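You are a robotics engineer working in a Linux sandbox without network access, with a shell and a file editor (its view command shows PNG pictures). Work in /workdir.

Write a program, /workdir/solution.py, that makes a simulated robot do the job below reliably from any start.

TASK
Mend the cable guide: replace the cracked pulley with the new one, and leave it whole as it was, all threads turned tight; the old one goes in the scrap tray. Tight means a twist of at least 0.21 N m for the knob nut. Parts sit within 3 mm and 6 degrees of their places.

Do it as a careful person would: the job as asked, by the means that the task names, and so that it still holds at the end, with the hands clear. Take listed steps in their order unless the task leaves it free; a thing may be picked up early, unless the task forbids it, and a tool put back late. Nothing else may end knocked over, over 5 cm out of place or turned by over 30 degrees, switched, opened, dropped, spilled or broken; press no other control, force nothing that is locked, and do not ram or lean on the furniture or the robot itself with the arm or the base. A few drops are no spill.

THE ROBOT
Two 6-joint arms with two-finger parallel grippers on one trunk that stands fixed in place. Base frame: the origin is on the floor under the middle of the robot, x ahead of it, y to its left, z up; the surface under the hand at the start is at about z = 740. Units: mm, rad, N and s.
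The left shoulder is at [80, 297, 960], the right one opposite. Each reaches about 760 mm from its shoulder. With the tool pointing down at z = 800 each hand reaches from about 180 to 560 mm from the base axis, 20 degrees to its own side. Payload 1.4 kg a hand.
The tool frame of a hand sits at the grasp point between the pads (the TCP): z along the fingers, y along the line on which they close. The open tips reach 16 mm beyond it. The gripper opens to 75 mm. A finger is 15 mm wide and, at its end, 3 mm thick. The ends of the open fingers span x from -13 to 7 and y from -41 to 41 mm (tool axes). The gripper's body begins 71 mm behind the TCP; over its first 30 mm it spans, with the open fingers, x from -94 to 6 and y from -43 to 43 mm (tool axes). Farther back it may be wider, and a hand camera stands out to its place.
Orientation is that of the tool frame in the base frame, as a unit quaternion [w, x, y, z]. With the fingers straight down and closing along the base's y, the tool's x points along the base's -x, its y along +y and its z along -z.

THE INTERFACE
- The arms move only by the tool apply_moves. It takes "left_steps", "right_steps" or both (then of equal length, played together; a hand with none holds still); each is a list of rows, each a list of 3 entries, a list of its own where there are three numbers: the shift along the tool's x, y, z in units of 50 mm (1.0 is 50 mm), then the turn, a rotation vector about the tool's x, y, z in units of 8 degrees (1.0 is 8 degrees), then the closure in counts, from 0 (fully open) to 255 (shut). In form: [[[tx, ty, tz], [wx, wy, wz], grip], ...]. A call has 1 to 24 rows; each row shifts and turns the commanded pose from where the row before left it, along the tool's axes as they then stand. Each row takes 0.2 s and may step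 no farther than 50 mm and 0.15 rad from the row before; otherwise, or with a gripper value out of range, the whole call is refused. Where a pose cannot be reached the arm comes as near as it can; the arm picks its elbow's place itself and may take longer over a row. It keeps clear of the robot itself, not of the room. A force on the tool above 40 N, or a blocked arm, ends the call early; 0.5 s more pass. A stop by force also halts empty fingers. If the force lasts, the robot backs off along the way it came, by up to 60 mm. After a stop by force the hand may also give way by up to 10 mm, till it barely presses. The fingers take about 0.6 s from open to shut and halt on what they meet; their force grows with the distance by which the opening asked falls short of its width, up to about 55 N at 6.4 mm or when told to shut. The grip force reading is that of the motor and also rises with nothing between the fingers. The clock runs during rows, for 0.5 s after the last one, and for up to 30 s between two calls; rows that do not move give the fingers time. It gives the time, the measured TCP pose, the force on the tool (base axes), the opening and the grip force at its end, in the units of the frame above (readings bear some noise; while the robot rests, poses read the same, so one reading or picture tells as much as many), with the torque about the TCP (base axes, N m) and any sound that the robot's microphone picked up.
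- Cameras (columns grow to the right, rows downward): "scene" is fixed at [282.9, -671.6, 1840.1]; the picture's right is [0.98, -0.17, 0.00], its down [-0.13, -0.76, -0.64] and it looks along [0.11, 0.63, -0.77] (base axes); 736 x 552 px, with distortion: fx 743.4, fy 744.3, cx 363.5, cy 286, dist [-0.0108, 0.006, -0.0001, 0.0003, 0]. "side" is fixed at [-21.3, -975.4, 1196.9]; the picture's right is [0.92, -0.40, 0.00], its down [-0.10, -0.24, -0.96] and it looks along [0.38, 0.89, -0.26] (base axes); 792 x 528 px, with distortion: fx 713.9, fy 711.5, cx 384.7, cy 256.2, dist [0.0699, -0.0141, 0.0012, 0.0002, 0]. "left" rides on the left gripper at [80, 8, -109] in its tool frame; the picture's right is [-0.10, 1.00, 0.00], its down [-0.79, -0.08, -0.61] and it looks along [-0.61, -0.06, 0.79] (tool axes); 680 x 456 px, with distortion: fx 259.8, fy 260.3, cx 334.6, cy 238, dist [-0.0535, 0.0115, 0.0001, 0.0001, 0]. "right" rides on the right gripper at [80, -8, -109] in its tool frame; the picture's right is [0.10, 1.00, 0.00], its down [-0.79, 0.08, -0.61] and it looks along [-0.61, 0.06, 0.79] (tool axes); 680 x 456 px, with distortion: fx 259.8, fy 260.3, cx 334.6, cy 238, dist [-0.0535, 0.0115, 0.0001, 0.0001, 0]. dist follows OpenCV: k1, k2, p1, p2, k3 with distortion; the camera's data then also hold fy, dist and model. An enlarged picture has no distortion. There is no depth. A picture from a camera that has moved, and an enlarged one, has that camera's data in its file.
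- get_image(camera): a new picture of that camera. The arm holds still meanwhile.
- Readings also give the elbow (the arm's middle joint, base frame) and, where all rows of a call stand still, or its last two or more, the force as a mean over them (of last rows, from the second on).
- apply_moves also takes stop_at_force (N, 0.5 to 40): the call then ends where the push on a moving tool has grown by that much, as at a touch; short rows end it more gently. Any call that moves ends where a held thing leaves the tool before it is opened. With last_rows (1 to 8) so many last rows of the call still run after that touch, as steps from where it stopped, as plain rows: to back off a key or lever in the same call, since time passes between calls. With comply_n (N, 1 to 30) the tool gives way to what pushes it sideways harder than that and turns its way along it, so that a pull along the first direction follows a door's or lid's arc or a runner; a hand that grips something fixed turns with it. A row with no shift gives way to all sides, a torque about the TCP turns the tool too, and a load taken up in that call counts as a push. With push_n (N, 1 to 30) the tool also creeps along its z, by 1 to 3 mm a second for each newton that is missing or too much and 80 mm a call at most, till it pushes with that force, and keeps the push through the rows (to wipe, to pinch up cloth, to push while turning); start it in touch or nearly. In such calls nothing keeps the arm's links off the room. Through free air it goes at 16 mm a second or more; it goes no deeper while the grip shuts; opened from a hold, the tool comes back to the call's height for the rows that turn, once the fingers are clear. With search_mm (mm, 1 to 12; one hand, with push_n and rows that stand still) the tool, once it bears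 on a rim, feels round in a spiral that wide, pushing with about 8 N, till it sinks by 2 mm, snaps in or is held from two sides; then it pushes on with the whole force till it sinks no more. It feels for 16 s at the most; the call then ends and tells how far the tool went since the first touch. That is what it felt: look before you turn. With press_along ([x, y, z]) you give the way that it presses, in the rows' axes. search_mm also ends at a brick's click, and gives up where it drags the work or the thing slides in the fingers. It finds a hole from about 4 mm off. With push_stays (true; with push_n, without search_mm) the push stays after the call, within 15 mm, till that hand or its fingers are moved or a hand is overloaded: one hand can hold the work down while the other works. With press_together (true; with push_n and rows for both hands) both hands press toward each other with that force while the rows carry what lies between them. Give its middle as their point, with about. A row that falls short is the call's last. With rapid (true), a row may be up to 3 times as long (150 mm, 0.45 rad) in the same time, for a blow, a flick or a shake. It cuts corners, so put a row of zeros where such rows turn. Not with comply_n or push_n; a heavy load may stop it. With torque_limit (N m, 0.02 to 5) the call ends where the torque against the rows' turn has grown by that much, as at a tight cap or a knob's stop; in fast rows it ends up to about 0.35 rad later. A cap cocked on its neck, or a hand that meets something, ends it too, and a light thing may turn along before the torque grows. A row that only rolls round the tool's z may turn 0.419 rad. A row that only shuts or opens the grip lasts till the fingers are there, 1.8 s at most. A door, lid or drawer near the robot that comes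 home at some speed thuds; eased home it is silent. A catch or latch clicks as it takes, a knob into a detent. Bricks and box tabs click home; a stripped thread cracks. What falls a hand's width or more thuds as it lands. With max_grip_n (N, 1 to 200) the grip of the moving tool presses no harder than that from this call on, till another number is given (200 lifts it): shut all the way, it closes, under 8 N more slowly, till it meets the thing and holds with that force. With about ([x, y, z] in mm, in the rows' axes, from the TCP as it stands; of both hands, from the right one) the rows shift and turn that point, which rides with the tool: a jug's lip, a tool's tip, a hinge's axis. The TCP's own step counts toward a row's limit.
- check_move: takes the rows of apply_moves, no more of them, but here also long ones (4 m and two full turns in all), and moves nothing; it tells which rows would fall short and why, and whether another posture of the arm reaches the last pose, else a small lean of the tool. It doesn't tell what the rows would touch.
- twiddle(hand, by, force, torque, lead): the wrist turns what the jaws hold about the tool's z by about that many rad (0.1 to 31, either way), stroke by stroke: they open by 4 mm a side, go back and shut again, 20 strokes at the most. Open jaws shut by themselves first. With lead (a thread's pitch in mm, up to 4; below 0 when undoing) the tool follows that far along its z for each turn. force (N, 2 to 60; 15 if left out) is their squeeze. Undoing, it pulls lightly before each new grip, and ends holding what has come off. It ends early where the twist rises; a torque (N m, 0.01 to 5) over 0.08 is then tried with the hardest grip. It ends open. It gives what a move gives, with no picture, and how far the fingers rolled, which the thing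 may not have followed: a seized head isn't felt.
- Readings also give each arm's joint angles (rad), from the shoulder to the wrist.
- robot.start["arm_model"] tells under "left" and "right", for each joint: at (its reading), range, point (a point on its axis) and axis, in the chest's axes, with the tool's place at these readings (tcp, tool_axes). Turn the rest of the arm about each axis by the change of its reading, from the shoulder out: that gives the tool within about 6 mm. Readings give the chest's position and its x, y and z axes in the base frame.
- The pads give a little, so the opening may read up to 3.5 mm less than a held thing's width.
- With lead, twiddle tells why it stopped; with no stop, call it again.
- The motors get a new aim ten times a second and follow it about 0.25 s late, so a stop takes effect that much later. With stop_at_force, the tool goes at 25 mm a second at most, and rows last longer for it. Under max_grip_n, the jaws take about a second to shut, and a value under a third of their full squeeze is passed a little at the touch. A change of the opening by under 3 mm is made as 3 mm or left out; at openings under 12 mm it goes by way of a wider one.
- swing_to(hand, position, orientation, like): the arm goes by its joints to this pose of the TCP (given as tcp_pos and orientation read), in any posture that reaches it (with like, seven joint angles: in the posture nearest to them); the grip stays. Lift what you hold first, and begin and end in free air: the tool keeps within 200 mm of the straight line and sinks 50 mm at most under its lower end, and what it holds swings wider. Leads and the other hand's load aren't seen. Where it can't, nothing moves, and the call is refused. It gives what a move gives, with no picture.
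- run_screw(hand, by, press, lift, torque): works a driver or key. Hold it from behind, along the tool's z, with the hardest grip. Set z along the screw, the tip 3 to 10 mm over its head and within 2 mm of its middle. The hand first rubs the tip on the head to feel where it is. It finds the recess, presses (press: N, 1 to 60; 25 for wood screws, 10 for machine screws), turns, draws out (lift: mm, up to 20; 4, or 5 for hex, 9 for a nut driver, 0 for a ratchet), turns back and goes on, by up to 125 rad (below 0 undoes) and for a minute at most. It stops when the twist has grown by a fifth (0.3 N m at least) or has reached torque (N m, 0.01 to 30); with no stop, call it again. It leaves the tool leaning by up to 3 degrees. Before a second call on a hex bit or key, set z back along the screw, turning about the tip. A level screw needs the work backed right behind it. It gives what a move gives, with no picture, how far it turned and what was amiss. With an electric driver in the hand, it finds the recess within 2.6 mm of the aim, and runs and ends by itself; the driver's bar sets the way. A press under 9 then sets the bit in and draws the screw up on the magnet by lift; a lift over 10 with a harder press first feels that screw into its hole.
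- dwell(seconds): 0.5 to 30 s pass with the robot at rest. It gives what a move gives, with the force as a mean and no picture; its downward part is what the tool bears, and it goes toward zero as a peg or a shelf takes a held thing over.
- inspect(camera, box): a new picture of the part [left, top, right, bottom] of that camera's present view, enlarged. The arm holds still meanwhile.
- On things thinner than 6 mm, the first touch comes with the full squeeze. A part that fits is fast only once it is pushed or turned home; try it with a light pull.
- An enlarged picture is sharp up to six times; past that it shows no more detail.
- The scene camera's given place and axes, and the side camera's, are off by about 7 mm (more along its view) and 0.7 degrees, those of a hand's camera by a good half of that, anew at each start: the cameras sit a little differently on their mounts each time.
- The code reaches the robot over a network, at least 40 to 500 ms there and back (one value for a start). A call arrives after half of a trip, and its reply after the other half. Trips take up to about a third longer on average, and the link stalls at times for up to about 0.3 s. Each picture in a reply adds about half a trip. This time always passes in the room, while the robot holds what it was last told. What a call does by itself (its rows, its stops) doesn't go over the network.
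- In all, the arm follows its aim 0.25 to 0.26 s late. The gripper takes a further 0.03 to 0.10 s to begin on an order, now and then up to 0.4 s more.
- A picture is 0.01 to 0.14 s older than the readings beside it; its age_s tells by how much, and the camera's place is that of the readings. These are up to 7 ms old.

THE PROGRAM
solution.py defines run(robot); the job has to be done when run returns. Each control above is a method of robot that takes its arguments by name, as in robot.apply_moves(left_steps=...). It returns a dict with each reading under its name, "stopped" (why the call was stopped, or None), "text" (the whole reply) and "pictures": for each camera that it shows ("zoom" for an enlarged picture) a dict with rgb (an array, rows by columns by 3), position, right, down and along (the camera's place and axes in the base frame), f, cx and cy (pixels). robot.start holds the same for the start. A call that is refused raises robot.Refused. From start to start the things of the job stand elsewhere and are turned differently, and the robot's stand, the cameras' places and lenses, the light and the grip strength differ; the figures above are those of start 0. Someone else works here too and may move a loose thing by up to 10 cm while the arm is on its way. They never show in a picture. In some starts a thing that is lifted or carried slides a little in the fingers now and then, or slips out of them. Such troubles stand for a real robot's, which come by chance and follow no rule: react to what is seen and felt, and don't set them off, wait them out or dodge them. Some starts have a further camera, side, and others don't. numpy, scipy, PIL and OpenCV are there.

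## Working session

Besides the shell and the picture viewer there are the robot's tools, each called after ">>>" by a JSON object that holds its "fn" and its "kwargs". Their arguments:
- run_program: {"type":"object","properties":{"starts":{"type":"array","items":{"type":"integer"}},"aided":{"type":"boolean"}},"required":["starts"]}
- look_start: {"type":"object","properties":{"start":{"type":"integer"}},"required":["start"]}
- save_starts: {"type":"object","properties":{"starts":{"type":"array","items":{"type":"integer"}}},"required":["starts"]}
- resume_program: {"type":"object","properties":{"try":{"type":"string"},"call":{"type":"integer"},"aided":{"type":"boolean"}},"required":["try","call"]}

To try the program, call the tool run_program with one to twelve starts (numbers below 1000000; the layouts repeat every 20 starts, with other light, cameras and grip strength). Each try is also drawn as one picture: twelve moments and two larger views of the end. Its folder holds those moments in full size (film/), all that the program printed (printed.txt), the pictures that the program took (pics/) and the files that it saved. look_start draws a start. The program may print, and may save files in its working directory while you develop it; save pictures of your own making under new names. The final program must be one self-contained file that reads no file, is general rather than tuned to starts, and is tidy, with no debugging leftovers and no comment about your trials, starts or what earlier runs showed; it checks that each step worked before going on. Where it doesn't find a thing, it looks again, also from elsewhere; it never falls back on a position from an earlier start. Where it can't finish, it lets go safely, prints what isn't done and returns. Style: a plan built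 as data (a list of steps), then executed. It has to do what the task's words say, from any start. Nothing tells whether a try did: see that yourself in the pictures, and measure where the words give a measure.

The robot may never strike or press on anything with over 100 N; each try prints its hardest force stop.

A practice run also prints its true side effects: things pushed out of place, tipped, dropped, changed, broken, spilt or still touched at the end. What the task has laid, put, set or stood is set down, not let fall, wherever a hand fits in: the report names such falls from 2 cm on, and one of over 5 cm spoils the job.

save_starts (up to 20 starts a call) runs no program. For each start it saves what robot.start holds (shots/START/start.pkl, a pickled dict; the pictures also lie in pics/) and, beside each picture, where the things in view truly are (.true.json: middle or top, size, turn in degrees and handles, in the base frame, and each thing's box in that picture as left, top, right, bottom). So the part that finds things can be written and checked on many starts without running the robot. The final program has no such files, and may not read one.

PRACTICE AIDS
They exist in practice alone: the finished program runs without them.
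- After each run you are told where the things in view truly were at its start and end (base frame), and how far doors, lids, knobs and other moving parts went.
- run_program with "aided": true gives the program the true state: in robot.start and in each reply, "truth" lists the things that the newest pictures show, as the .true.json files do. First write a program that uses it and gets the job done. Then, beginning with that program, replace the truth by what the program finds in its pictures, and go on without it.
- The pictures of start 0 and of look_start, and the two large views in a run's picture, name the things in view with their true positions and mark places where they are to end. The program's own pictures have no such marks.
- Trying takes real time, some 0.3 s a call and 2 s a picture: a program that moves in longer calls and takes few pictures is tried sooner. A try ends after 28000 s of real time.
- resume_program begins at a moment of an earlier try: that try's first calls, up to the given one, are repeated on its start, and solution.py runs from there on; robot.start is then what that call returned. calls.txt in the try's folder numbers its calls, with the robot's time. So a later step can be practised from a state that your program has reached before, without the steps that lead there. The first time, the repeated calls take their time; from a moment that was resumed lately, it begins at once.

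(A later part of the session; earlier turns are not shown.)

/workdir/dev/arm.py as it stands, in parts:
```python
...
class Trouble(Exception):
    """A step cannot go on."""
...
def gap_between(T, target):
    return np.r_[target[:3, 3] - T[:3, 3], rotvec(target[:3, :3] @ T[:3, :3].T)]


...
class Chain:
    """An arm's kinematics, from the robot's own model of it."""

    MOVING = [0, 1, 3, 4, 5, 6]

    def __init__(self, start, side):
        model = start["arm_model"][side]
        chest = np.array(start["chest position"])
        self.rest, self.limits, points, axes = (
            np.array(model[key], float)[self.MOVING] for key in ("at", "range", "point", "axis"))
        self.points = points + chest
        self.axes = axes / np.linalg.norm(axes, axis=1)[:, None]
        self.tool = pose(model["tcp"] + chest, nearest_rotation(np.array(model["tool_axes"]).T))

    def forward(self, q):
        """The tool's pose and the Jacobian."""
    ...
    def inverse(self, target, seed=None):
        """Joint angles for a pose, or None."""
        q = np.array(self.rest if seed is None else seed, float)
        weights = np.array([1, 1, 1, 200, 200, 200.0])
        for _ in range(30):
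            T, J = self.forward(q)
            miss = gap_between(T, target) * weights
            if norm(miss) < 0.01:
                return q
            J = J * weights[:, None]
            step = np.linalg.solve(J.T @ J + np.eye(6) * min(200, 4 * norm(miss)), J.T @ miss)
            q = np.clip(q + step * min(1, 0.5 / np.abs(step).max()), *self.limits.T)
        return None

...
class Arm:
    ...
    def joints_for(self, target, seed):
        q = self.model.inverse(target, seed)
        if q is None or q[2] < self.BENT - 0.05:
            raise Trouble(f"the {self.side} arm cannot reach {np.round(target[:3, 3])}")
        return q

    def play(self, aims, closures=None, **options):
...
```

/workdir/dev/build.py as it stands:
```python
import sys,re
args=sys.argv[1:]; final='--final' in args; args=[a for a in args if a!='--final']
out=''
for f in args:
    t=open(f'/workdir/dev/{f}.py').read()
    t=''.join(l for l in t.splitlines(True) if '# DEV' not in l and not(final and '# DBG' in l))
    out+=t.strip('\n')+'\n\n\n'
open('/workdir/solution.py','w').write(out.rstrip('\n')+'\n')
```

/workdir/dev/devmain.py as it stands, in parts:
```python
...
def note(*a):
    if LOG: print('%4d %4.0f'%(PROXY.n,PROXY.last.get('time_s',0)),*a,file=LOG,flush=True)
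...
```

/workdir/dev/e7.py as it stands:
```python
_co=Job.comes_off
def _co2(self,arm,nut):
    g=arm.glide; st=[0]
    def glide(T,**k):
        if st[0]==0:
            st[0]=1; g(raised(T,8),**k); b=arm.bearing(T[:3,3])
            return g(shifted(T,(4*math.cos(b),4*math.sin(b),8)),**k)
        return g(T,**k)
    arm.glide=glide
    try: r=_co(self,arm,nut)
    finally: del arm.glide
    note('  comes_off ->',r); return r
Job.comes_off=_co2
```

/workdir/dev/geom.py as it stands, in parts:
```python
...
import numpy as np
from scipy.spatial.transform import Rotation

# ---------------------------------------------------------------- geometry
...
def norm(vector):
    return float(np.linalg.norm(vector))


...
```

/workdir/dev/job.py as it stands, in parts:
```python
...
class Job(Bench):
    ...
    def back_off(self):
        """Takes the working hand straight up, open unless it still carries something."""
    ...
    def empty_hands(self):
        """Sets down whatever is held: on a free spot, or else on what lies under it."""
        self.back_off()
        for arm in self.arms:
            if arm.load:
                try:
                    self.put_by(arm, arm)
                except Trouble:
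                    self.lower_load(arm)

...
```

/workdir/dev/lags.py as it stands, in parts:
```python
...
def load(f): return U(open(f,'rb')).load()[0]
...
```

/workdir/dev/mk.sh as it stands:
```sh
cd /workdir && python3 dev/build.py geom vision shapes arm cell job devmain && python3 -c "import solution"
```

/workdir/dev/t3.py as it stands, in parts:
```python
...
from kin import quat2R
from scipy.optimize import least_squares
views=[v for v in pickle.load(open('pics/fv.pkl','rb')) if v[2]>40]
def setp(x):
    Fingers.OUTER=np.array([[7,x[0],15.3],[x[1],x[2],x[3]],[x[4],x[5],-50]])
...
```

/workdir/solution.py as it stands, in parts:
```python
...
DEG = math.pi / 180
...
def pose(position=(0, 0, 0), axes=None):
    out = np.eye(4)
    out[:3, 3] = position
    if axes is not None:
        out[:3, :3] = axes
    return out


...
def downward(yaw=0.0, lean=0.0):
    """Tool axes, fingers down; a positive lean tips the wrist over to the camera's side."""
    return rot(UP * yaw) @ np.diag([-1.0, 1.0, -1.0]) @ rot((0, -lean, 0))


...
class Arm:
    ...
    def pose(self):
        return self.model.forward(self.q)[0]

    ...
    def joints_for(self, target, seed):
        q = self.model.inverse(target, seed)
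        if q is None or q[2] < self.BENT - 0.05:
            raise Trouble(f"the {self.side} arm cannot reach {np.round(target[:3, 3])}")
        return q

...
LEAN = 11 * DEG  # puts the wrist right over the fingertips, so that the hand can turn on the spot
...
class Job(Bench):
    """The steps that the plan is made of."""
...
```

```bash
cd /workdir && python3 - <<'E'
def sub(p,a,b):
    t=open(p).read(); assert t.count(a)==1,(p,a,t.count(a)); open(p,'w').write(t.replace(a,b))
sub('dev/geom.py','from scipy.spatial.transform import Rotation\n','from scipy.optimize import least_squares\nfrom scipy.spatial.transform import Rotation\n')
sub('dev/arm.py','''    MOVING = [0, 1, 3, 4, 5, 6]
''','''    MOVING = [0, 1, 3, 4, 5, 6]
    WEIGHTS = np.repeat([1.0, 200.0], 3)  # a miss in mm and in rad, both as mm
''')
sub('dev/arm.py','''        weights = np.array([1, 1, 1, 200, 200, 200.0])
        for _ in range(30):
            T, J = self.forward(q)
            miss = gap_between(T, target) * weights
            if norm(miss) < 0.01:
                return q
            J = J * weights[:, None]
''','''        for _ in range(30):
            T, J = self.forward(q)
            miss = gap_between(T, target) * self.WEIGHTS
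            if norm(miss) < 0.01:
                return q
            J = J * self.WEIGHTS[:, None]
''')
sub('dev/arm.py','''        q = self.model.inverse(target, seed)
        if q is None or q[2] < self.BENT - 0.05:
            raise Trouble(f"the {self.side} arm cannot reach {np.round(target[:3, 3])}")
        return q
''','''        """Joint angles for a pose, or for the nearest one if it is only just out of reach."""
        q = self.model.inverse(target, seed)
        low, high = self.model.limits.T.copy()
        low[2] = self.BENT - 0.05
        if q is not None and q[2] >= low[2]:
            return q
        nearest = least_squares(lambda q: gap_between(self.model.forward(q)[0], target) * Chain.WEIGHTS,
                                np.clip(seed, low, high), bounds=(low, high))
        note('  nearest', nearest.fun.round(1))  # DBG
        if norm(nearest.fun) > 15:
            raise Trouble(f"the {self.side} arm cannot reach {np.round(target[:3, 3])}")
        return nearest.x
''')
sub('dev/job.py','''        """Sets down whatever is held: on a free spot, or else on what lies under it."""
        self.back_off()
''','''        """Sets down whatever is held: on a free spot, or else on what lies under it."""
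        with suppress(Trouble):
            self.back_off()
''')
E
sh dev/mk.sh; cat dev/t7.py; ls shots | head -30 | tr '\n' ' '
```

```text
# offline planning check
import sys,pickle,json,time; sys.path.insert(0,'/workdir')
from solution import *
class R: Refused=Exception
for s in range(20):
    r=R(); r.start=pickle.load(open(f'/workdir/shots/{s}/start.pkl','rb'))
    tr={t['name']:t for t in json.load(open(f'/workdir/shots/{s}/pics/000_scene.true.json'))['things']}
    j=Job(r); c=tr['guide frame']['centre']; j.set_guide(flat(*c)); j.tray=j.guide@pose((40,-280,0)); t0=time.time(); 
    P=j.parts; o=[]
    if 'new pulley' in tr:
        n=tr['new pulley']['centre']; P['new pulley'].pose=flat(n[0],n[1],n[2]-9)
    else: P['new pulley'].pose=j.guide@flat(0,300,0)
    def d(a,h): return 'NONE' if h is None else '%s%d/%d:%.2f'%(a.side[0],heading_of(h)/DEG,round(math.asin(np.hypot(h[0,2],h[1,2]))/DEG),a.model.inverse(h)[2])
    def by(a,tk,p,h):
        a.q=a.model.inverse(h); p.grasp=inv(h)@p.pose; a.load=p; p.pose=None
        wish=p.spot if p.kind is not PULLEY and p.kind is not COLLAR else p.spot*(1,np.sign(p.spot[1])*(1 if tk.side=='left' else -1))
        for place in j.free_spots(p,a,tk):
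            h2=j.release_for(a,place,True); h3=None if h2 is None else j.grasp_for(tk,p,place,True)
            if h3 is not None: break
        else: o.append('NOSPOT')
        a.q=a.model.rest.copy(); p.pose=place; a.load=None; o.append('>%s%s'%((inv(j.guide)@place)[:2,3].round().astype(int),d(tk,h3)))
        return h3
    for nme in ['left nut','right nut']:
        p=P[nme]; a=j.fitter(p); e=j.stroke_ends(a,p); o.append('| nut %s %d'%(a.side[0],(e[1]-e[0])/DEG)); p.pose=raised(p.pose,8); by(a,a,p,j.over_nut(p,8,e[1]))
    for nme in ['cover bar','collar']:
        p=P[nme]; a=j.fitter(p); h=j.grasp_for(a,p); o.append('| '+nme[:3]+' '+d(a,h))
        if h is not None: by(a,a,p,h)
    p=P['cracked pulley']; a=j.nearest_arm(j.tray); h=j.grasp_for(a,p,spare=True); o.append('| old '+d(a,h))
    if h is None or a.distance(p.pose[:3,3])>max(510,j.other(a).distance(p.pose[:3,3])): b=j.other(a); h=j.grasp_for(b,p); o.append(d(b,h)); h=by(b,a,p,h)
    p.grasp=inv(h)@p.pose; a.load=p; p.pose=None; o.append(d(a,j.release_for(a,raised(j.tray,4)))); a.load=None
    p=P['new pulley']; a=j.nearest_arm(p.pose); h=j.grasp_for(a,p); o.append('| new '+d(a,h))
    if h is not None:
        b=j.fitter(p)
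        if b is not a or math.asin(np.hypot(h[0,2],h[1,2]))>24*DEG: h=by(a,b,p,h)
    o.append('| on')
    for nme in ['new pulley','collar','cover bar','left nut','right nut']:
        p=P[nme]; b=j.fitter(p); h=j.grasp_for(b,p); p.grasp=inv(h)@p.pose; b.load=p; p.pose=None; o.append(d(b,j.release_for(b,raised(j.guide@p.seat,8*(p.kind is NUT))))); b.load=None; p.pose=j.guide@p.seat
    print(s,int(c[0]),int(c[1]),*o,'%.0fs'%(time.time()-t0),flush=True)
0 1 10 11 12 13 14 15 16 17 18 19 2 3 4 5 6 7 8 9 
```

```bash
cd /workdir && cat > dev/t24.py <<'E'
import sys,pickle,time; sys.path.insert(0,'/workdir')
from solution import *
class R: Refused=Exception
r=R(); r.start=pickle.load(open('/workdir/shots/15/start.pkl','rb'))
j=Job(r); a=j.arms[0]; q=a.q
for x,y in ((482,21),(488,17),(495,12),(505,5),(530,-10)):
    out=[]; q=a.model.inverse(pose((470,30,820),downward(0.7,LEAN)))
    for z in range(810,871,10):
        T=pose((x,y,z),downward(0.7,LEAN)); t0=time.time()
        try:
            q=a.joints_for(T,q); m=gap_between(a.model.forward(q)[0],T); out.append('%d:%.2f %.1fmm %.1fdeg %dms'%(z,q[2],norm(m[:3]),norm(m[3:])/DEG,1000*(time.time()-t0)))
        except Trouble as e: out.append('%d:no'%z)
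    print(x,y,' | '.join(out))
E
python3 dev/t24.py
sed -e 's/^for s in range(20):/for s,(gx,gy) in [(0,(x,y)) for x in (332,382,432,482) for y in (-85,-35,15,65,115)]:/' -e "s/c=tr\['guide frame'\]\['centre'\]/c=(gx,gy,785); tr.pop('new pulley',0)/" dev/t7.py > dev/t25.py && timeout 550 python3 dev/t25.py 2>&1 | cut -c1-420 | grep -E "^0 (482|332)|NONE|NOSPOT|Error|Trouble"
```

```text
482 21 810:0.83 0.0mm 0.0deg 2ms | 820:0.80 0.0mm 0.0deg 1ms | 830:0.77 0.0mm 0.0deg 1ms | 840:0.73 0.0mm 0.0deg 1ms | 850:0.68 0.0mm 0.0deg 1ms | 860:0.63 0.0mm 0.0deg 1ms | 870:0.57 0.0mm 0.0deg 1ms
488 17 810:0.72 0.0mm 0.0deg 2ms | 820:0.69 0.0mm 0.0deg 1ms | 830:0.65 0.0mm 0.0deg 2ms | 840:0.60 0.0mm 0.0deg 1ms | 850:0.54 0.0mm 0.0deg 1ms | 860:0.46 0.0mm 0.0deg 1ms | 870:0.45 1.2mm 0.4deg 42ms
495 12 810:0.56 0.0mm 0.0deg 2ms | 820:0.50 0.0mm 0.0deg 1ms | 830:0.45 0.2mm 0.1deg 42ms | 840:0.45 1.2mm 0.4deg 18ms | 850:0.45 2.2mm 0.8deg 31ms | 860:0.45 3.4mm 1.1deg 32ms | 870:0.45 4.6mm 1.6deg 34ms
505 5 810:0.45 3.4mm 1.2deg 58ms | 820:0.45 4.2mm 1.5deg 27ms | 830:0.45 5.1mm 1.8deg 26ms | 840:0.45 6.0mm 2.1deg 33ms | 850:0.45 7.1mm 2.4deg 34ms | 860:0.45 8.2mm 2.8deg 31ms | 870:0.45 9.4mm 3.2deg 35ms
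530 -10 810:no | 820:no | 830:no | 840:no | 850:no | 860:no | 870:no
0 332 -85 | nut r 200 >[ 10 135]r50/11:1.43 | nut r 200 >[  10 -135]r20/11:2.26 | cov r90/11:1.96 >[-90   0]r90/11:2.31 | col r40/11:1.98 >[ -50 -135]r70/11:2.50 | old r59/11:2.00 r-9/11:2.14 | new l-50/11:2.30 >[-70 120]r80/11:1.78 | on r60/11:2.00 r39/11:1.98 r90/11:1.96 r40/11:1.75 r29/11:2.09 2s
0 332 -35 | nut l 200 >[ 10 135]l-40/11:2.01 | nut r 200 >[  10 -135]r20/11:2.18 | cov r90/11:1.79 >[-90   0]r90/11:2.13 | col r40/11:1.82 >[ -50 -135]r70/11:2.42 | old r59/11:1.83 r0/11:2.17 | new l20/11:2.35 >[-70 120]r80/11:1.52 | on r60/11:1.83 r39/11:1.82 r90/11:1.79 l-50/11:1.72 r40/11:1.96 2s
0 332 15 | nut l 200 >[ 10 135]l-30/11:2.14 | nut r 200 >[  10 -135]r29/11:2.07 | cov l-90/11:1.72 >[-90   0]l-90/11:2.05 | col l-50/11:1.74 >[-50 135]l-69/11:2.37 | old r59/11:1.63 r9/11:2.17 | new l20/11:2.35 | on l-60/11:1.75 l-49/11:1.74 l-90/11:1.72 l-40/11:1.90 r39/11:1.80 2s
0 332 65 | nut l 199 >[ 10 135]l-19/11:2.23 | nut l 200 >[  10 -135]l-50/11:1.31 | cov l-90/11:1.90 >[-90   0]l-90/11:2.24 | col l-40/11:1.92 >[-50 135]l-69/11:2.47 | old r59/11:1.38 r19/11:2.12 | new l20/11:2.32 | on l-60/11:1.94 l-39/11:1.92 l-90/11:1.90 l-29/11:2.04 l-50/11:1.67 2s
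0 332 115 | nut l 199 >[ 10 135]l-10/11:2.29 | nut l 200 >[  10 -135]l-50/11:1.57 | cov l-90/11:2.04 >[-90   0]l-90/11:2.40 | col l-30/11:2.07 >[-50 135]l-69/11:2.54 | old r59/11:1.04 r19/11:2.04 | new l20/11:2.25 | on l-60/11:2.09 l-29/11:2.07 l-90/11:2.04 l-29/11:2.15 l-40/11:1.86 2s
0 482 -85 | nut r 200 >[  10 -135]r10/11:1.49 | nut r 200 >[ -50 -120]r10/11:1.82 | cov r90/11:1.18 >[-100    0]r90/11:1.79 | col r29/11:1.21 >[-70 120]r40/11:1.15 | old r59/11:1.23 r-9/11:1.30 | new l20/11:1.55 >[-130  135]r50/11:1.38 | on r59/11:1.23 r29/11:1.21 r90/11:1.18 r29/11:0.89 r19/11:1.34 2s
0 482 -35 | nut l 200 >[ 10 135]l-19/11:1.23 | nut r 199 >[  10 -135]r20/11:1.41 | cov r90/11:0.95 >[-100    0]r90/11:1.62 | col r29/11:0.99 >[ -50 -135]r20/11:1.77 | old r59/11:1.01 r0/11:1.33 | new l20/11:1.59 >[-120  120]r50/11:1.12 | on r59/11:1.01 r29/11:0.99 r90/11:0.95 l-29/11:0.83 r29/11:1.19 2s
0 482 15 | nut l 200 >[ 10 135]l-19/11:1.37 | nut r 200 >[  10 -135]r20/11:1.29 | cov l-90/11:0.81 >[-100    0]l-90/11:1.54 | col l-30/11:0.86 >[-50 135]l-19/11:1.73 | old r50/20:1.12 l-59/11:0.89 >[-130 -120]r29/11:1.99 r0/11:1.32 | new l20/11:1.60 | on l-60/11:0.89 l-29/11:0.86 l-90/11:0.81 l-29/11:1.10 r29/11:0.96 2s
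0 482 65 | nut l 200 >[ 10 135]l-10/11:1.46 | nut l 130 >[-50 120]l-19/11:1.79 | cov l-90/11:1.09 >[-100    0]l-90/11:1.73 | col l-30/11:1.13 >[ -70 -105]l-40/11:1.11 | old r59/32:1.26 l-59/11:1.15 >[-130 -135]r40/11:1.89 r9/11:1.27 | new l20/11:1.57 | on l-60/11:1.15 l-30/11:1.13 l-90/11:1.09 l-20/11:1.28 l-29/11:0.74 3s
0 482 115 | nut l 200 >[ 10 135]l-10/11:1.52 | nut l 199 >[ -50 -120]l-40/11:1.18 | cov l-90/11:1.28 >[-100    0]l-90/11:1.88 | col l-19/11:1.31 >[-50 135]l-10/11:1.87 | old r59/32:0.98 l-59/11:1.33 >[-120 -135]r40/11:1.67 r20/11:1.18 | new l20/11:1.51 | on l-60/11:1.33 l-20/11:1.31 l-90/11:1.28 l-20/11:1.41 l-30/11:1.05 3s
```

```bash
cd /workdir && cat >> dev/e7.py <<'E'
_sa=Job.set_aside
def _sa2(self,name):
    if name=='right nut': raise Trouble('forced')
    return _sa(self,name)
Job.set_aside=_sa2
E
cat dev/cfg.json; sh dev/mk.sh && echo built
```

```text
{"exec":"/workdir/dev/e7.py","stop":7}
built
```

>>> {"fn": "run_program", "kwargs": {"starts": [75,1215,35], "aided": true}}

```text
start 75: the program ran to its end; ended at 639 s after 256 calls; force stops 0; side effects: none; picture: runs/041_start75/film.png
truly, at the start (base frame, mm): new pulley middle [570.0, 256.0, 762.0], turned 66.0 degrees; cover bar middle [482.0, -35.0, 795.0], turned -90.0 degrees; knob nut middle [482.0, 21.0, 807.0], turned -90.0 degrees; knob nut middle [482.0, -91.0, 807.0], turned -90.0 degrees; cracked pulley middle [482.0, -35.0, 772.0], turned -90.0 degrees; guide scrap top [522.0, -315.0, 757.0], turned -90.0 degrees; guide parts board middle [452.0, -35.0, 751.0], turned -90.0 degrees; guide frame middle [482.0, -35.0, 785.0], turned -90.0 degrees; scrap tray middle [522.0, -315.0, 768.0], turned -90.0 degrees; guide leaflet middle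 [691.0, -35.0, 873.0], turned -90.0 degrees
truly, at the end (base frame, mm): new pulley middle [570.0, 256.0, 762.0], turned 66.0 degrees; cover bar middle [482.0, -36.0, 795.0], turned -90.0 degrees; knob nut middle [493.0, 99.0, 761.0], turned -71.0 degrees; knob nut middle [495.0, -170.0, 761.0], turned 61.0 degrees; cracked pulley middle [482.0, -36.0, 772.0], turned -90.0 degrees; guide scrap top [522.0, -315.0, 757.0], turned -90.0 degrees; scrap tray middle [522.0, -315.0, 768.0], turned -90.0 degrees
set_aside right nut: forced
set_aside right nut: forced
set_aside right nut: forced
set_aside right nut: forced
set_aside right nut: forced
set_aside right nut: forced
set_aside right nut: forced
set_aside right nut: forced
FAILED ('set_aside', 'right nut')
wall 1181

start 1215: the program ran to its end; ended at 554 s after 248 calls; force stops 0; side effects: none; picture: runs/041_start1215/film.png
truly, at the start (base frame, mm): new pulley middle [570.0, 256.0, 762.0], turned 66.0 degrees; cover bar middle [482.0, -35.0, 795.0], turned -90.0 degrees; knob nut middle [482.0, 21.0, 807.0], turned -90.0 degrees; knob nut middle [482.0, -91.0, 807.0], turned -90.0 degrees; cracked pulley middle [482.0, -35.0, 772.0], turned -90.0 degrees; guide scrap top [522.0, -315.0, 757.0], turned -90.0 degrees; guide parts board middle [452.0, -35.0, 751.0], turned -90.0 degrees; guide frame middle [482.0, -35.0, 785.0], turned -90.0 degrees; scrap tray middle [522.0, -315.0, 768.0], turned -90.0 degrees; guide leaflet middle [691.0, -35.0, 873.0], turned -90.0 degrees
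truly, at the end (base frame, mm): new pulley middle [570.0, 256.0, 762.0], turned 66.0 degrees; cover bar middle [482.0, -35.0, 795.0], turned -90.0 degrees; knob nut middle [495.0, 98.0, 761.0], turned 113.0 degrees; knob nut middle [492.0, -170.0, 761.0], turned 62.0 degrees; cracked pulley middle [482.0, -35.0, 772.0], turned -90.0 degrees; guide scrap top [522.0, -315.0, 757.0], turned -90.0 degrees; scrap tray middle [522.0, -315.0, 768.0], turned -90.0 degrees
set_aside right nut: forced
set_aside right nut: forced
set_aside right nut: forced
set_aside right nut: forced
set_aside right nut: forced
set_aside right nut: forced
set_aside right nut: forced
set_aside right nut: forced
FAILED ('set_aside', 'right nut')
wall 1032

start 35: the program ran to its end; ended at 549 s after 260 calls; force stops 0; side effects: none; picture: runs/041_start35/film.png
truly, at the start (base frame, mm): new pulley middle [570.0, 256.0, 762.0], turned 66.0 degrees; cover bar middle [482.0, -35.0, 795.0], turned -90.0 degrees; knob nut middle [482.0, 21.0, 807.0], turned -90.0 degrees; knob nut middle [482.0, -91.0, 807.0], turned -90.0 degrees; cracked pulley middle [482.0, -35.0, 772.0], turned -90.0 degrees; guide scrap top [522.0, -315.0, 757.0], turned -90.0 degrees; guide parts board middle [452.0, -35.0, 751.0], turned -90.0 degrees; guide frame middle [482.0, -35.0, 785.0], turned -90.0 degrees; scrap tray middle [522.0, -315.0, 768.0], turned -90.0 degrees; guide leaflet middle [691.0, -35.0, 873.0], turned -90.0 degrees
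truly, at the end (base frame, mm): new pulley middle [570.0, 256.0, 762.0], turned 66.0 degrees; cover bar middle [482.0, -36.0, 795.0], turned -90.0 degrees; knob nut middle [493.0, 99.0, 761.0], turned -92.0 degrees; knob nut middle [493.0, -171.0, 761.0], turned 62.0 degrees; cracked pulley middle [482.0, -36.0, 772.0], turned -90.0 degrees; guide scrap top [522.0, -315.0, 757.0], turned -90.0 degrees; scrap tray middle [522.0, -315.0, 768.0], turned -90.0 degrees
set_aside right nut: forced
set_aside right nut: forced
set_aside right nut: forced
set_aside right nut: forced
set_aside right nut: forced
set_aside right nut: forced
set_aside right nut: forced
set_aside right nut: forced
FAILED ('set_aside', 'right nut')
wall 1023
```

```bash
cd /workdir && cp dev/final_v1.py solution.py; for d in $(ls -d runs/041_start*); do echo $d; grep -E "  pull|comes_off|nearest|TROUBLE|GIVE|##|!!|set down" $d/log.txt | cut -c1-150; done
```

```text
runs/041_start1215
 119  283   pull [-3.1  2.5 -7.1] [-9.8  6.1 -0.2] [485.0, 20.0, 829.0] -176.0 1 F [482.0, -34.0, 785.0] 0
 122    0   comes_off -> True
 124    0   nearest [ 0.2 -0.2  0.1  0.2  0.3  0. ]
 129  300   set down [-1.4  1.5 -4.7]
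 209  492   pull [-5.2 -2.4 -7.3] [-14.1  -5.4  -1.9] [488.0, -88.0, 830.0] 176.0 1 F [482.0, -35.0, 785.0] 0
 212    0   comes_off -> True
 214    0   TROUBLE forced
 217  504   TROUBLE forced
 220  508   TROUBLE forced
 223  512   TROUBLE forced
 226  515   TROUBLE forced
 229  519   TROUBLE forced
 232  522   TROUBLE forced
 235  526   TROUBLE forced
 235  526 GIVE UP
 244  544   set down [0.8 0.6 0.2]
runs/041_start35
 133  294   pull [-4.   3.  -8.7] [-14.2  10.2  -1.9] [486.0, 18.0, 831.0] -17.0 1 F [482.0, -35.0, 785.0] 0
 136    0   comes_off -> True
 136    0   nearest [ 0. -0.  0.  0.  0.  0.]
 136    0   nearest [ 0.3 -0.2  0.1  0.3  0.4  0. ]
 138    0   nearest [ 0.1 -0.1  0.   0.1  0.1  0. ]
 143  310   set down [-0.7 -0.2 -0.9]
 221  491   pull [-5.9 -3.3 -8. ] [-8.7 -2.5 -0.2] [489.0, -89.0, 831.0] 176.0 2 F [482.0, -36.0, 785.0] 0
 224    0   comes_off -> True
 226    0   TROUBLE forced
 229  502   TROUBLE forced
 232  505   TROUBLE forced
 235  508   TROUBLE forced
 238  512   TROUBLE forced
 241  515   TROUBLE forced
 244  518   TROUBLE forced
 247  522   TROUBLE forced
 247  522 GIVE UP
 256  539   set down [ 0.1  0.6 -0. ]
runs/041_start75
 127  333   pull [-4.7  3.6 -7.4] [-14.9  11.6  -1. ] [487.0, 18.0, 829.0] -9.0 1 F [482.0, -35.0, 785.0] 0
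 130    0   comes_off -> True
 130    0   nearest [ 0.2 -0.2  0.1  0.2  0.3  0. ]
 132    0   nearest [ 0.1 -0.1  0.   0.1  0.2  0. ]
 137  354   set down [-0.5  1.  -0.5]
 217  566   pull [-4.2 -2.3 -7.7] [-12.3  -5.   -1.8] [488.0, -89.0, 830.0] 178.0 1 F [482.0, -36.0, 785.0] 0
 220    0   comes_off -> True
 222    0   TROUBLE forced
 225  581   TROUBLE forced
 228  585   TROUBLE forced
 231  590   TROUBLE forced
 234  594   TROUBLE forced
 237  598   TROUBLE forced
 240  602   TROUBLE forced
 243  607   TROUBLE forced
 243  607 GIVE UP
 252  628   set down [-1.1 -0.3 -1.7]
```

```bash
cd /workdir && echo '{}' > dev/cfg.json && python3 dev/build.py --final geom vision shapes arm cell job && python3 -c "import solution" && python3 dev/lint.py; awk 'length>120{print FNR": "length}' solution.py; grep -nE "note\(|record\(|truth|seen_colour|DBG|DEV|open\(|pickle|json" solution.py; cp solution.py dev/final_v2.py; diff dev/final_v1.py dev/final_v2.py
```

```text
7a8
> from scipy.optimize import least_squares
592a594
>     WEIGHTS = np.repeat([1.0, 200.0], 3)  # a miss in mm and in rad, both as mm
617d618
<         weights = np.array([1, 1, 1, 200, 200, 200.0])
620c621
<             miss = gap_between(T, target) * weights
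---
>             miss = gap_between(T, target) * self.WEIGHTS
623c624
<             J = J * weights[:, None]
---
>             J = J * self.WEIGHTS[:, None]
734a736
>         """Joint angles for a pose, or for the nearest one if it is only just out of reach."""
736c738,744
<         if q is None or q[2] < self.BENT - 0.05:
---
>         low, high = self.model.limits.T.copy()
>         low[2] = self.BENT - 0.05
>         if q is not None and q[2] >= low[2]:
>             return q
>         nearest = least_squares(lambda q: gap_between(self.model.forward(q)[0], target) * Chain.WEIGHTS,
>                                 np.clip(seed, low, high), bounds=(low, high))
>         if norm(nearest.fun) > 15:
738c746
<         return q
---
>         return nearest.x
1677a1686,1696
>     def gripped_rise(self, arm, nut):
>         """How high over its seat the gripped nut is, on its stud or clear of it; 0 if it is not seen."""
>         rise = self.gauge(arm, nut, (THREAD, THREAD + 3, THREAD + 6))
>         if rise is not None:
>             return rise
>         last, nut.pose = nut.pose, arm.pose @ inv(hand_over(NUT.tip, 0))
>         if self.locate(arm, nut, 8):
>             return (nut.pose - self.guide @ nut.seat)[2, 3]
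>         nut.pose = last
>         return 0.0
> 
1684c1703
<         if self.look(arm) and (self.gauge(arm, nut, (THREAD, THREAD + 3, THREAD + 6)) or 0) > THREAD + 1.5:
---
>         if self.look(arm) and self.gripped_rise(arm, nut) > THREAD + 1.5:
1915c1934,1935
<         self.back_off()
---
>         with suppress(Trouble):
>             self.back_off()
```

>>> {"fn": "run_program", "kwargs": {"starts": [88,89,90,91,92,93,94,95,96,97,98,99]}}

```text
start 88: the program ran to its end; ended at 1636 s after 709 calls; force stops 0; side effects: none; picture: runs/042_start88/film.png
truly, at the start (base frame, mm): new pulley middle [469.0, 392.0, 749.0], turned -125.0 degrees; cover bar middle [432.0, 15.0, 795.0], turned -90.0 degrees; knob nut middle [432.0, 71.0, 807.0], turned -90.0 degrees; knob nut middle [432.0, -41.0, 807.0], turned -90.0 degrees; cracked pulley middle [432.0, 15.0, 772.0], turned -90.0 degrees; guide scrap top [472.0, -265.0, 757.0], turned -90.0 degrees; guide frame middle [432.0, 15.0, 785.0], turned -90.0 degrees; guide parts board middle [402.0, 15.0, 751.0], turned -90.0 degrees; scrap tray middle [472.0, -265.0, 768.0], turned -90.0 degrees; guide leaflet middle [643.0, 22.0, 873.0], turned -90.0 degrees
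truly, at the end (base frame, mm): new pulley middle [432.0, 15.0, 772.0], turned 99.0 degrees; cover bar middle [433.0, 15.0, 795.0], turned -91.0 degrees; knob nut middle [433.0, 71.0, 807.0], turned 51.0 degrees; knob nut middle [432.0, -41.0, 807.0], turned 41.0 degrees; cracked pulley middle [467.0, -272.0, 766.0], turned -149.0 degrees; guide scrap top [472.0, -272.0, 757.0], turned -89.0 degrees; scrap tray middle [472.0, -272.0, 768.0], turned -89.0 degrees; guide parts board middle [402.0, 15.0, 751.0], turned -90.0 degrees
mount new pulley: stopped in row 9 (left hand): the held thing left the tool; the commanded pose is now the measured one
The guide is mended and the cracked pulley is in the scrap tray.

start 89: the program ran to its end; ended at 1267 s after 621 calls; force stops 0; side effects: none; picture: runs/042_start89/film.png
truly, at the start (base frame, mm): new pulley middle [352.0, 393.0, 749.0], turned -33.0 degrees; cover bar middle [332.0, 15.0, 795.0], turned -90.0 degrees; knob nut middle [332.0, 71.0, 807.0], turned -90.0 degrees; knob nut middle [332.0, -41.0, 807.0], turned -90.0 degrees; cracked pulley middle [332.0, 15.0, 772.0], turned -90.0 degrees; guide scrap top [372.0, -265.0, 757.0], turned -90.0 degrees; guide frame middle [332.0, 15.0, 785.0], turned -90.0 degrees; guide parts board middle [302.0, 15.0, 751.0], turned -90.0 degrees; guide leaflet middle [543.0, 24.0, 873.0], turned -90.0 degrees; scrap tray middle [372.0, -265.0, 768.0], turned -90.0 degrees
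truly, at the end (base frame, mm): new pulley middle [332.0, 15.0, 772.0], turned -163.0 degrees; cover bar middle [333.0, 15.0, 795.0], turned -91.0 degrees; knob nut middle [333.0, 71.0, 807.0], turned 51.0 degrees; knob nut middle [332.0, -41.0, 807.0], turned 42.0 degrees; cracked pulley middle [368.0, -265.0, 766.0], turned -150.0 degrees; guide scrap top [372.0, -265.0, 757.0], turned -90.0 degrees; scrap tray middle [372.0, -265.0, 768.0], turned -90.0 degrees; guide frame middle [332.0, 15.0, 785.0], turned -91.0 degrees; guide parts board middle [302.0, 15.0, 751.0], turned -90.0 degrees
The guide is mended and the cracked pulley is in the scrap tray.

start 90: the program ran to its end; ended at 1457 s after 692 calls; force stops 0; side effects: none; picture: runs/042_start90/film.png
truly, at the start (base frame, mm): new pulley middle [422.0, 315.0, 762.0], turned 99.0 degrees; cover bar middle [382.0, 65.0, 795.0], turned -90.0 degrees; knob nut middle [382.0, 121.0, 807.0], turned -90.0 degrees; knob nut middle [382.0, 9.0, 807.0], turned -90.0 degrees; cracked pulley middle [382.0, 65.0, 772.0], turned -90.0 degrees; guide scrap top [422.0, -215.0, 757.0], turned -90.0 degrees; guide frame middle [382.0, 65.0, 785.0], turned -90.0 degrees; guide parts board middle [352.0, 65.0, 751.0], turned -90.0 degrees; scrap tray middle [422.0, -215.0, 768.0], turned -90.0 degrees; guide leaflet middle [591.0, 65.0, 873.0], turned -90.0 degrees
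truly, at the end (base frame, mm): new pulley middle [382.0, 65.0, 772.0], turned 39.0 degrees; cover bar middle [382.0, 65.0, 795.0], turned -91.0 degrees; knob nut middle [383.0, 121.0, 807.0], turned 37.0 degrees; knob nut middle [382.0, 9.0, 807.0], turned 47.0 degrees; cracked pulley middle [418.0, -216.0, 766.0], turned -140.0 degrees; guide scrap top [422.0, -216.0, 757.0], turned -90.0 degrees; scrap tray middle [422.0, -216.0, 768.0], turned -90.0 degrees; guide frame middle [382.0, 65.0, 785.0], turned -91.0 degrees; guide parts board middle [352.0, 65.0, 751.0], turned -90.0 degrees
The guide is mended and the cracked pulley is in the scrap tray.

start 91: the program ran to its end; ended at 1380 s after 643 calls; force stops 0; side effects: none; picture: runs/042_start91/film.png
truly, at the start (base frame, mm): new pulley middle [436.0, 256.0, 762.0], turned 124.0 degrees; cover bar middle [432.0, -85.0, 795.0], turned -90.0 degrees; knob nut middle [432.0, -29.0, 807.0], turned -90.0 degrees; knob nut middle [432.0, -141.0, 807.0], turned -90.0 degrees; cracked pulley middle [432.0, -85.0, 772.0], turned -90.0 degrees; guide scrap top [472.0, -365.0, 757.0], turned -90.0 degrees; guide frame middle [432.0, -85.0, 785.0], turned -90.0 degrees; guide parts board middle [402.0, -85.0, 751.0], turned -90.0 degrees; scrap tray middle [472.0, -365.0, 768.0], turned -90.0 degrees; guide leaflet middle [641.0, -85.0, 873.0], turned -90.0 degrees
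truly, at the end (base frame, mm): new pulley middle [432.0, -85.0, 772.0], turned 95.0 degrees; cover bar middle [433.0, -86.0, 795.0], turned -91.0 degrees; knob nut middle [432.0, -29.0, 807.0], turned 42.0 degrees; knob nut middle [431.0, -141.0, 807.0], turned 42.0 degrees; cracked pulley middle [466.0, -365.0, 766.0], turned -159.0 degrees; guide scrap top [472.0, -365.0, 757.0], turned -90.0 degrees; scrap tray middle [472.0, -365.0, 768.0], turned -90.0 degrees; guide parts board middle [402.0, -85.0, 751.0], turned -90.0 degrees; guide frame middle [432.0, -85.0, 785.0], turned -91.0 degrees
The guide is mended and the cracked pulley is in the scrap tray.

start 92: the program ran to its end; ended at 1394 s after 650 calls; force stops 0; side effects: none; picture: runs/042_start92/film.png
truly, at the start (base frame, mm): new pulley middle [449.0, 488.0, 756.0], turned 91.0 degrees; cover bar middle [432.0, 115.0, 795.0], turned -90.0 degrees; knob nut middle [432.0, 171.0, 807.0], turned -90.0 degrees; knob nut middle [432.0, 59.0, 807.0], turned -90.0 degrees; cracked pulley middle [432.0, 115.0, 772.0], turned -90.0 degrees; guide scrap top [472.0, -165.0, 757.0], turned -90.0 degrees; guide parts board middle [402.0, 115.0, 751.0], turned -90.0 degrees; guide frame middle [432.0, 115.0, 785.0], turned -90.0 degrees; scrap tray middle [472.0, -165.0, 768.0], turned -90.0 degrees; guide leaflet middle [641.0, 115.0, 873.0], turned -90.0 degrees
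truly, at the end (base frame, mm): new pulley middle [432.0, 115.0, 772.0], turned -59.0 degrees; cover bar middle [433.0, 115.0, 795.0], turned -90.0 degrees; knob nut middle [433.0, 171.0, 807.0], turned 74.0 degrees; knob nut middle [431.0, 59.0, 807.0], turned 47.0 degrees; cracked pulley middle [469.0, -167.0, 766.0], turned -101.0 degrees; guide scrap top [472.0, -166.0, 757.0], turned -90.0 degrees; scrap tray middle [472.0, -166.0, 768.0], turned -90.0 degrees; guide parts board middle [402.0, 115.0, 751.0], turned -90.0 degrees; guide frame middle [432.0, 115.0, 785.0], turned -91.0 degrees
scrap cracked pulley: the cracked pulley is not where it was
The guide is mended and the cracked pulley is in the scrap tray.

start 93: the program ran to its end; ended at 1349 s after 662 calls; force stops 0; side effects: none; picture: runs/042_start93/film.png
truly, at the start (base frame, mm): new pulley middle [367.0, 281.0, 762.0], turned -97.0 degrees; cover bar middle [382.0, -35.0, 795.0], turned -90.0 degrees; knob nut middle [382.0, 21.0, 807.0], turned -90.0 degrees; knob nut middle [382.0, -91.0, 807.0], turned -90.0 degrees; cracked pulley middle [382.0, -35.0, 772.0], turned -90.0 degrees; guide scrap top [422.0, -315.0, 757.0], turned -90.0 degrees; guide frame middle [382.0, -35.0, 785.0], turned -90.0 degrees; guide parts board middle [352.0, -35.0, 751.0], turned -90.0 degrees; scrap tray middle [422.0, -315.0, 768.0], turned -90.0 degrees; guide leaflet middle [598.0, -41.0, 873.0], turned -89.0 degrees
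truly, at the end (base frame, mm): new pulley middle [382.0, -35.0, 772.0], turned 162.0 degrees; cover bar middle [382.0, -36.0, 795.0], turned -91.0 degrees; knob nut middle [383.0, 21.0, 807.0], turned 53.0 degrees; knob nut middle [381.0, -91.0, 807.0], turned 42.0 degrees; cracked pulley middle [418.0, -321.0, 766.0], turned -149.0 degrees; guide scrap top [422.0, -321.0, 757.0], turned -90.0 degrees; scrap tray middle [422.0, -321.0, 768.0], turned -90.0 degrees; guide frame middle [382.0, -35.0, 785.0], turned -91.0 degrees; guide parts board middle [352.0, -35.0, 751.0], turned -90.0 degrees
The guide is mended and the cracked pulley is in the scrap tray.

start 94: the program ran to its end; ended at 1457 s after 652 calls; force stops 0; side effects: none; picture: runs/042_start94/film.png
truly, at the start (base frame, mm): new pulley middle [435.0, 277.0, 758.0], turned 11.0 degrees; cover bar middle [382.0, -85.0, 795.0], turned -90.0 degrees; knob nut middle [382.0, -29.0, 807.0], turned -90.0 degrees; knob nut middle [382.0, -141.0, 807.0], turned -90.0 degrees; cracked pulley middle [382.0, -85.0, 772.0], turned -90.0 degrees; guide scrap top [422.0, -365.0, 757.0], turned -90.0 degrees; guide frame middle [382.0, -85.0, 785.0], turned -90.0 degrees; guide parts board middle [352.0, -85.0, 751.0], turned -90.0 degrees; scrap tray middle [422.0, -365.0, 768.0], turned -90.0 degrees; guide leaflet middle [591.0, -85.0, 873.0], turned -90.0 degrees
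truly, at the end (base frame, mm): new pulley middle [382.0, -85.0, 772.0], turned 12.0 degrees; cover bar middle [382.0, -85.0, 795.0], turned -91.0 degrees; knob nut middle [383.0, -29.0, 807.0], turned 41.0 degrees; knob nut middle [381.0, -141.0, 807.0], turned 46.0 degrees; cracked pulley middle [419.0, -367.0, 766.0], turned -160.0 degrees; guide scrap top [422.0, -367.0, 757.0], turned -90.0 degrees; scrap tray middle [422.0, -367.0, 768.0], turned -90.0 degrees; guide parts board middle [352.0, -85.0, 751.0], turned -90.0 degrees; guide frame middle [382.0, -85.0, 785.0], turned -91.0 degrees
The guide is mended and the cracked pulley is in the scrap tray.

start 95: the program ran to its end; ended at 1460 s after 746 calls; force stops 0; side effects: none; picture: runs/042_start95/film.png
truly, at the start (base frame, mm): new pulley middle [570.0, 256.0, 762.0], turned 66.0 degrees; cover bar middle [482.0, -35.0, 795.0], turned -90.0 degrees; knob nut middle [482.0, 21.0, 807.0], turned -90.0 degrees; knob nut middle [482.0, -91.0, 807.0], turned -90.0 degrees; cracked pulley middle [482.0, -35.0, 772.0], turned -90.0 degrees; guide scrap top [522.0, -315.0, 757.0], turned -90.0 degrees; guide parts board middle [452.0, -35.0, 751.0], turned -90.0 degrees; guide frame middle [482.0, -35.0, 785.0], turned -90.0 degrees; scrap tray middle [522.0, -315.0, 768.0], turned -90.0 degrees; guide leaflet middle [691.0, -35.0, 873.0], turned -90.0 degrees
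truly, at the end (base frame, mm): new pulley middle [482.0, -34.0, 772.0], turned 34.0 degrees; cover bar middle [483.0, -35.0, 795.0], turned -91.0 degrees; knob nut middle [483.0, 21.0, 807.0], turned -178.0 degrees; knob nut middle [482.0, -91.0, 807.0], turned 45.0 degrees; cracked pulley middle [519.0, -317.0, 766.0], turned -149.0 degrees; guide scrap top [522.0, -315.0, 757.0], turned -90.0 degrees; scrap tray middle [522.0, -315.0, 768.0], turned -90.0 degrees
The guide is mended and the cracked pulley is in the scrap tray.

start 96: the program ran to its end; ended at 1496 s after 668 calls; force stops 0; side effects: none; picture: runs/042_start96/film.png
truly, at the start (base frame, mm): new pulley middle [447.0, 300.0, 749.0], turned -34.0 degrees; cover bar middle [382.0, -85.0, 795.0], turned -90.0 degrees; knob nut middle [382.0, -29.0, 807.0], turned -90.0 degrees; knob nut middle [382.0, -141.0, 807.0], turned -90.0 degrees; cracked pulley middle [382.0, -85.0, 772.0], turned -90.0 degrees; guide scrap top [422.0, -365.0, 757.0], turned -90.0 degrees; guide frame middle [382.0, -85.0, 785.0], turned -90.0 degrees; guide parts board middle [352.0, -85.0, 751.0], turned -90.0 degrees; scrap tray middle [422.0, -365.0, 768.0], turned -90.0 degrees; guide leaflet middle [599.0, -105.0, 873.0], turned -91.0 degrees
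truly, at the end (base frame, mm): new pulley middle [382.0, -85.0, 772.0], turned -175.0 degrees; cover bar middle [382.0, -86.0, 795.0], turned -91.0 degrees; knob nut middle [383.0, -29.0, 807.0], turned 45.0 degrees; knob nut middle [381.0, -141.0, 807.0], turned 37.0 degrees; cracked pulley middle [416.0, -370.0, 766.0], turned -159.0 degrees; guide scrap top [421.0, -372.0, 757.0], turned -90.0 degrees; scrap tray middle [421.0, -372.0, 768.0], turned -90.0 degrees; guide frame middle [382.0, -85.0, 785.0], turned -91.0 degrees; guide parts board middle [352.0, -85.0, 751.0], turned -90.0 degrees; guide leaflet middle [599.0, -105.0, 873.0], turned -91.0 degrees
mount new pulley: the new pulley is not where it was
The guide is mended and the cracked pulley is in the scrap tray.

start 97: the program ran to its end; ended at 1309 s after 655 calls; force stops 0; side effects: none; picture: runs/042_start97/film.png
truly, at the start (base frame, mm): new pulley middle [364.0, 351.0, 762.0], turned -17.0 degrees; cover bar middle [332.0, 15.0, 795.0], turned -90.0 degrees; knob nut middle [332.0, 71.0, 807.0], turned -90.0 degrees; knob nut middle [332.0, -41.0, 807.0], turned -90.0 degrees; cracked pulley middle [332.0, 15.0, 772.0], turned -90.0 degrees; guide scrap top [372.0, -265.0, 757.0], turned -90.0 degrees; guide frame middle [332.0, 15.0, 785.0], turned -90.0 degrees; guide parts board middle [302.0, 15.0, 751.0], turned -90.0 degrees; scrap tray middle [372.0, -265.0, 768.0], turned -90.0 degrees; guide leaflet middle [546.0, -10.0, 873.0], turned -90.0 degrees
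truly, at the end (base frame, mm): new pulley middle [332.0, 16.0, 772.0], turned -128.0 degrees; cover bar middle [333.0, 15.0, 795.0], turned -91.0 degrees; knob nut middle [333.0, 71.0, 807.0], turned 47.0 degrees; knob nut middle [332.0, -41.0, 807.0], turned 38.0 degrees; cracked pulley middle [369.0, -265.0, 766.0], turned -150.0 degrees; guide scrap top [372.0, -265.0, 757.0], turned -90.0 degrees; scrap tray middle [372.0, -265.0, 768.0], turned -90.0 degrees; guide frame middle [332.0, 15.0, 785.0], turned -91.0 degrees; guide parts board middle [302.0, 15.0, 751.0], turned -90.0 degrees
The guide is mended and the cracked pulley is in the scrap tray.

start 98: the program ran to its end; ended at 1356 s after 650 calls; force stops 0; side effects: none; picture: runs/042_start98/film.png
truly, at the start (base frame, mm): new pulley middle [498.0, 283.0, 762.0], turned -11.0 degrees; cover bar middle [432.0, 65.0, 795.0], turned -90.0 degrees; knob nut middle [432.0, 121.0, 807.0], turned -90.0 degrees; knob nut middle [432.0, 9.0, 807.0], turned -90.0 degrees; cracked pulley middle [432.0, 65.0, 772.0], turned -90.0 degrees; guide scrap top [472.0, -215.0, 757.0], turned -90.0 degrees; guide frame middle [432.0, 65.0, 785.0], turned -90.0 degrees; guide parts board middle [402.0, 65.0, 751.0], turned -90.0 degrees; scrap tray middle [472.0, -215.0, 768.0], turned -90.0 degrees; guide leaflet middle [641.0, 65.0, 873.0], turned -90.0 degrees
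truly, at the end (base frame, mm): new pulley middle [432.0, 65.0, 772.0], turned -71.0 degrees; cover bar middle [432.0, 65.0, 795.0], turned -90.0 degrees; knob nut middle [433.0, 121.0, 807.0], turned 56.0 degrees; knob nut middle [431.0, 9.0, 807.0], turned 42.0 degrees; cracked pulley middle [467.0, -209.0, 766.0], turned -140.0 degrees; guide scrap top [471.0, -209.0, 757.0], turned -90.0 degrees; scrap tray middle [471.0, -209.0, 768.0], turned -90.0 degrees; guide parts board middle [402.0, 65.0, 751.0], turned -90.0 degrees; guide frame middle [432.0, 65.0, 785.0], turned -91.0 degrees
The guide is mended and the cracked pulley is in the scrap tray.

start 99: the program ran to its end; ended at 1320 s after 636 calls; force stops 0; side effects: none; picture: runs/042_start99/film.png
truly, at the start (base frame, mm): new pulley middle [524.0, 329.0, 762.0], turned 174.0 degrees; cover bar middle [432.0, 65.0, 795.0], turned -90.0 degrees; knob nut middle [432.0, 121.0, 807.0], turned -90.0 degrees; knob nut middle [432.0, 9.0, 807.0], turned -90.0 degrees; cracked pulley middle [432.0, 65.0, 772.0], turned -90.0 degrees; guide scrap top [472.0, -215.0, 757.0], turned -90.0 degrees; guide parts board middle [402.0, 65.0, 751.0], turned -90.0 degrees; guide frame middle [432.0, 65.0, 785.0], turned -90.0 degrees; scrap tray middle [472.0, -215.0, 768.0], turned -90.0 degrees; guide leaflet middle [648.0, 66.0, 873.0], turned -91.0 degrees
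truly, at the end (base frame, mm): new pulley middle [432.0, 65.0, 772.0], turned 116.0 degrees; cover bar middle [432.0, 65.0, 795.0], turned -90.0 degrees; knob nut middle [433.0, 121.0, 807.0], turned 50.0 degrees; knob nut middle [432.0, 9.0, 807.0], turned 49.0 degrees; cracked pulley middle [468.0, -214.0, 766.0], turned -130.0 degrees; guide scrap top [472.0, -215.0, 757.0], turned -90.0 degrees; scrap tray middle [472.0, -215.0, 768.0], turned -90.0 degrees; guide parts board middle [402.0, 65.0, 751.0], turned -90.0 degrees; guide frame middle [432.0, 65.0, 785.0], turned -91.0 degrees
The guide is mended and the cracked pulley is in the scrap tray.
```

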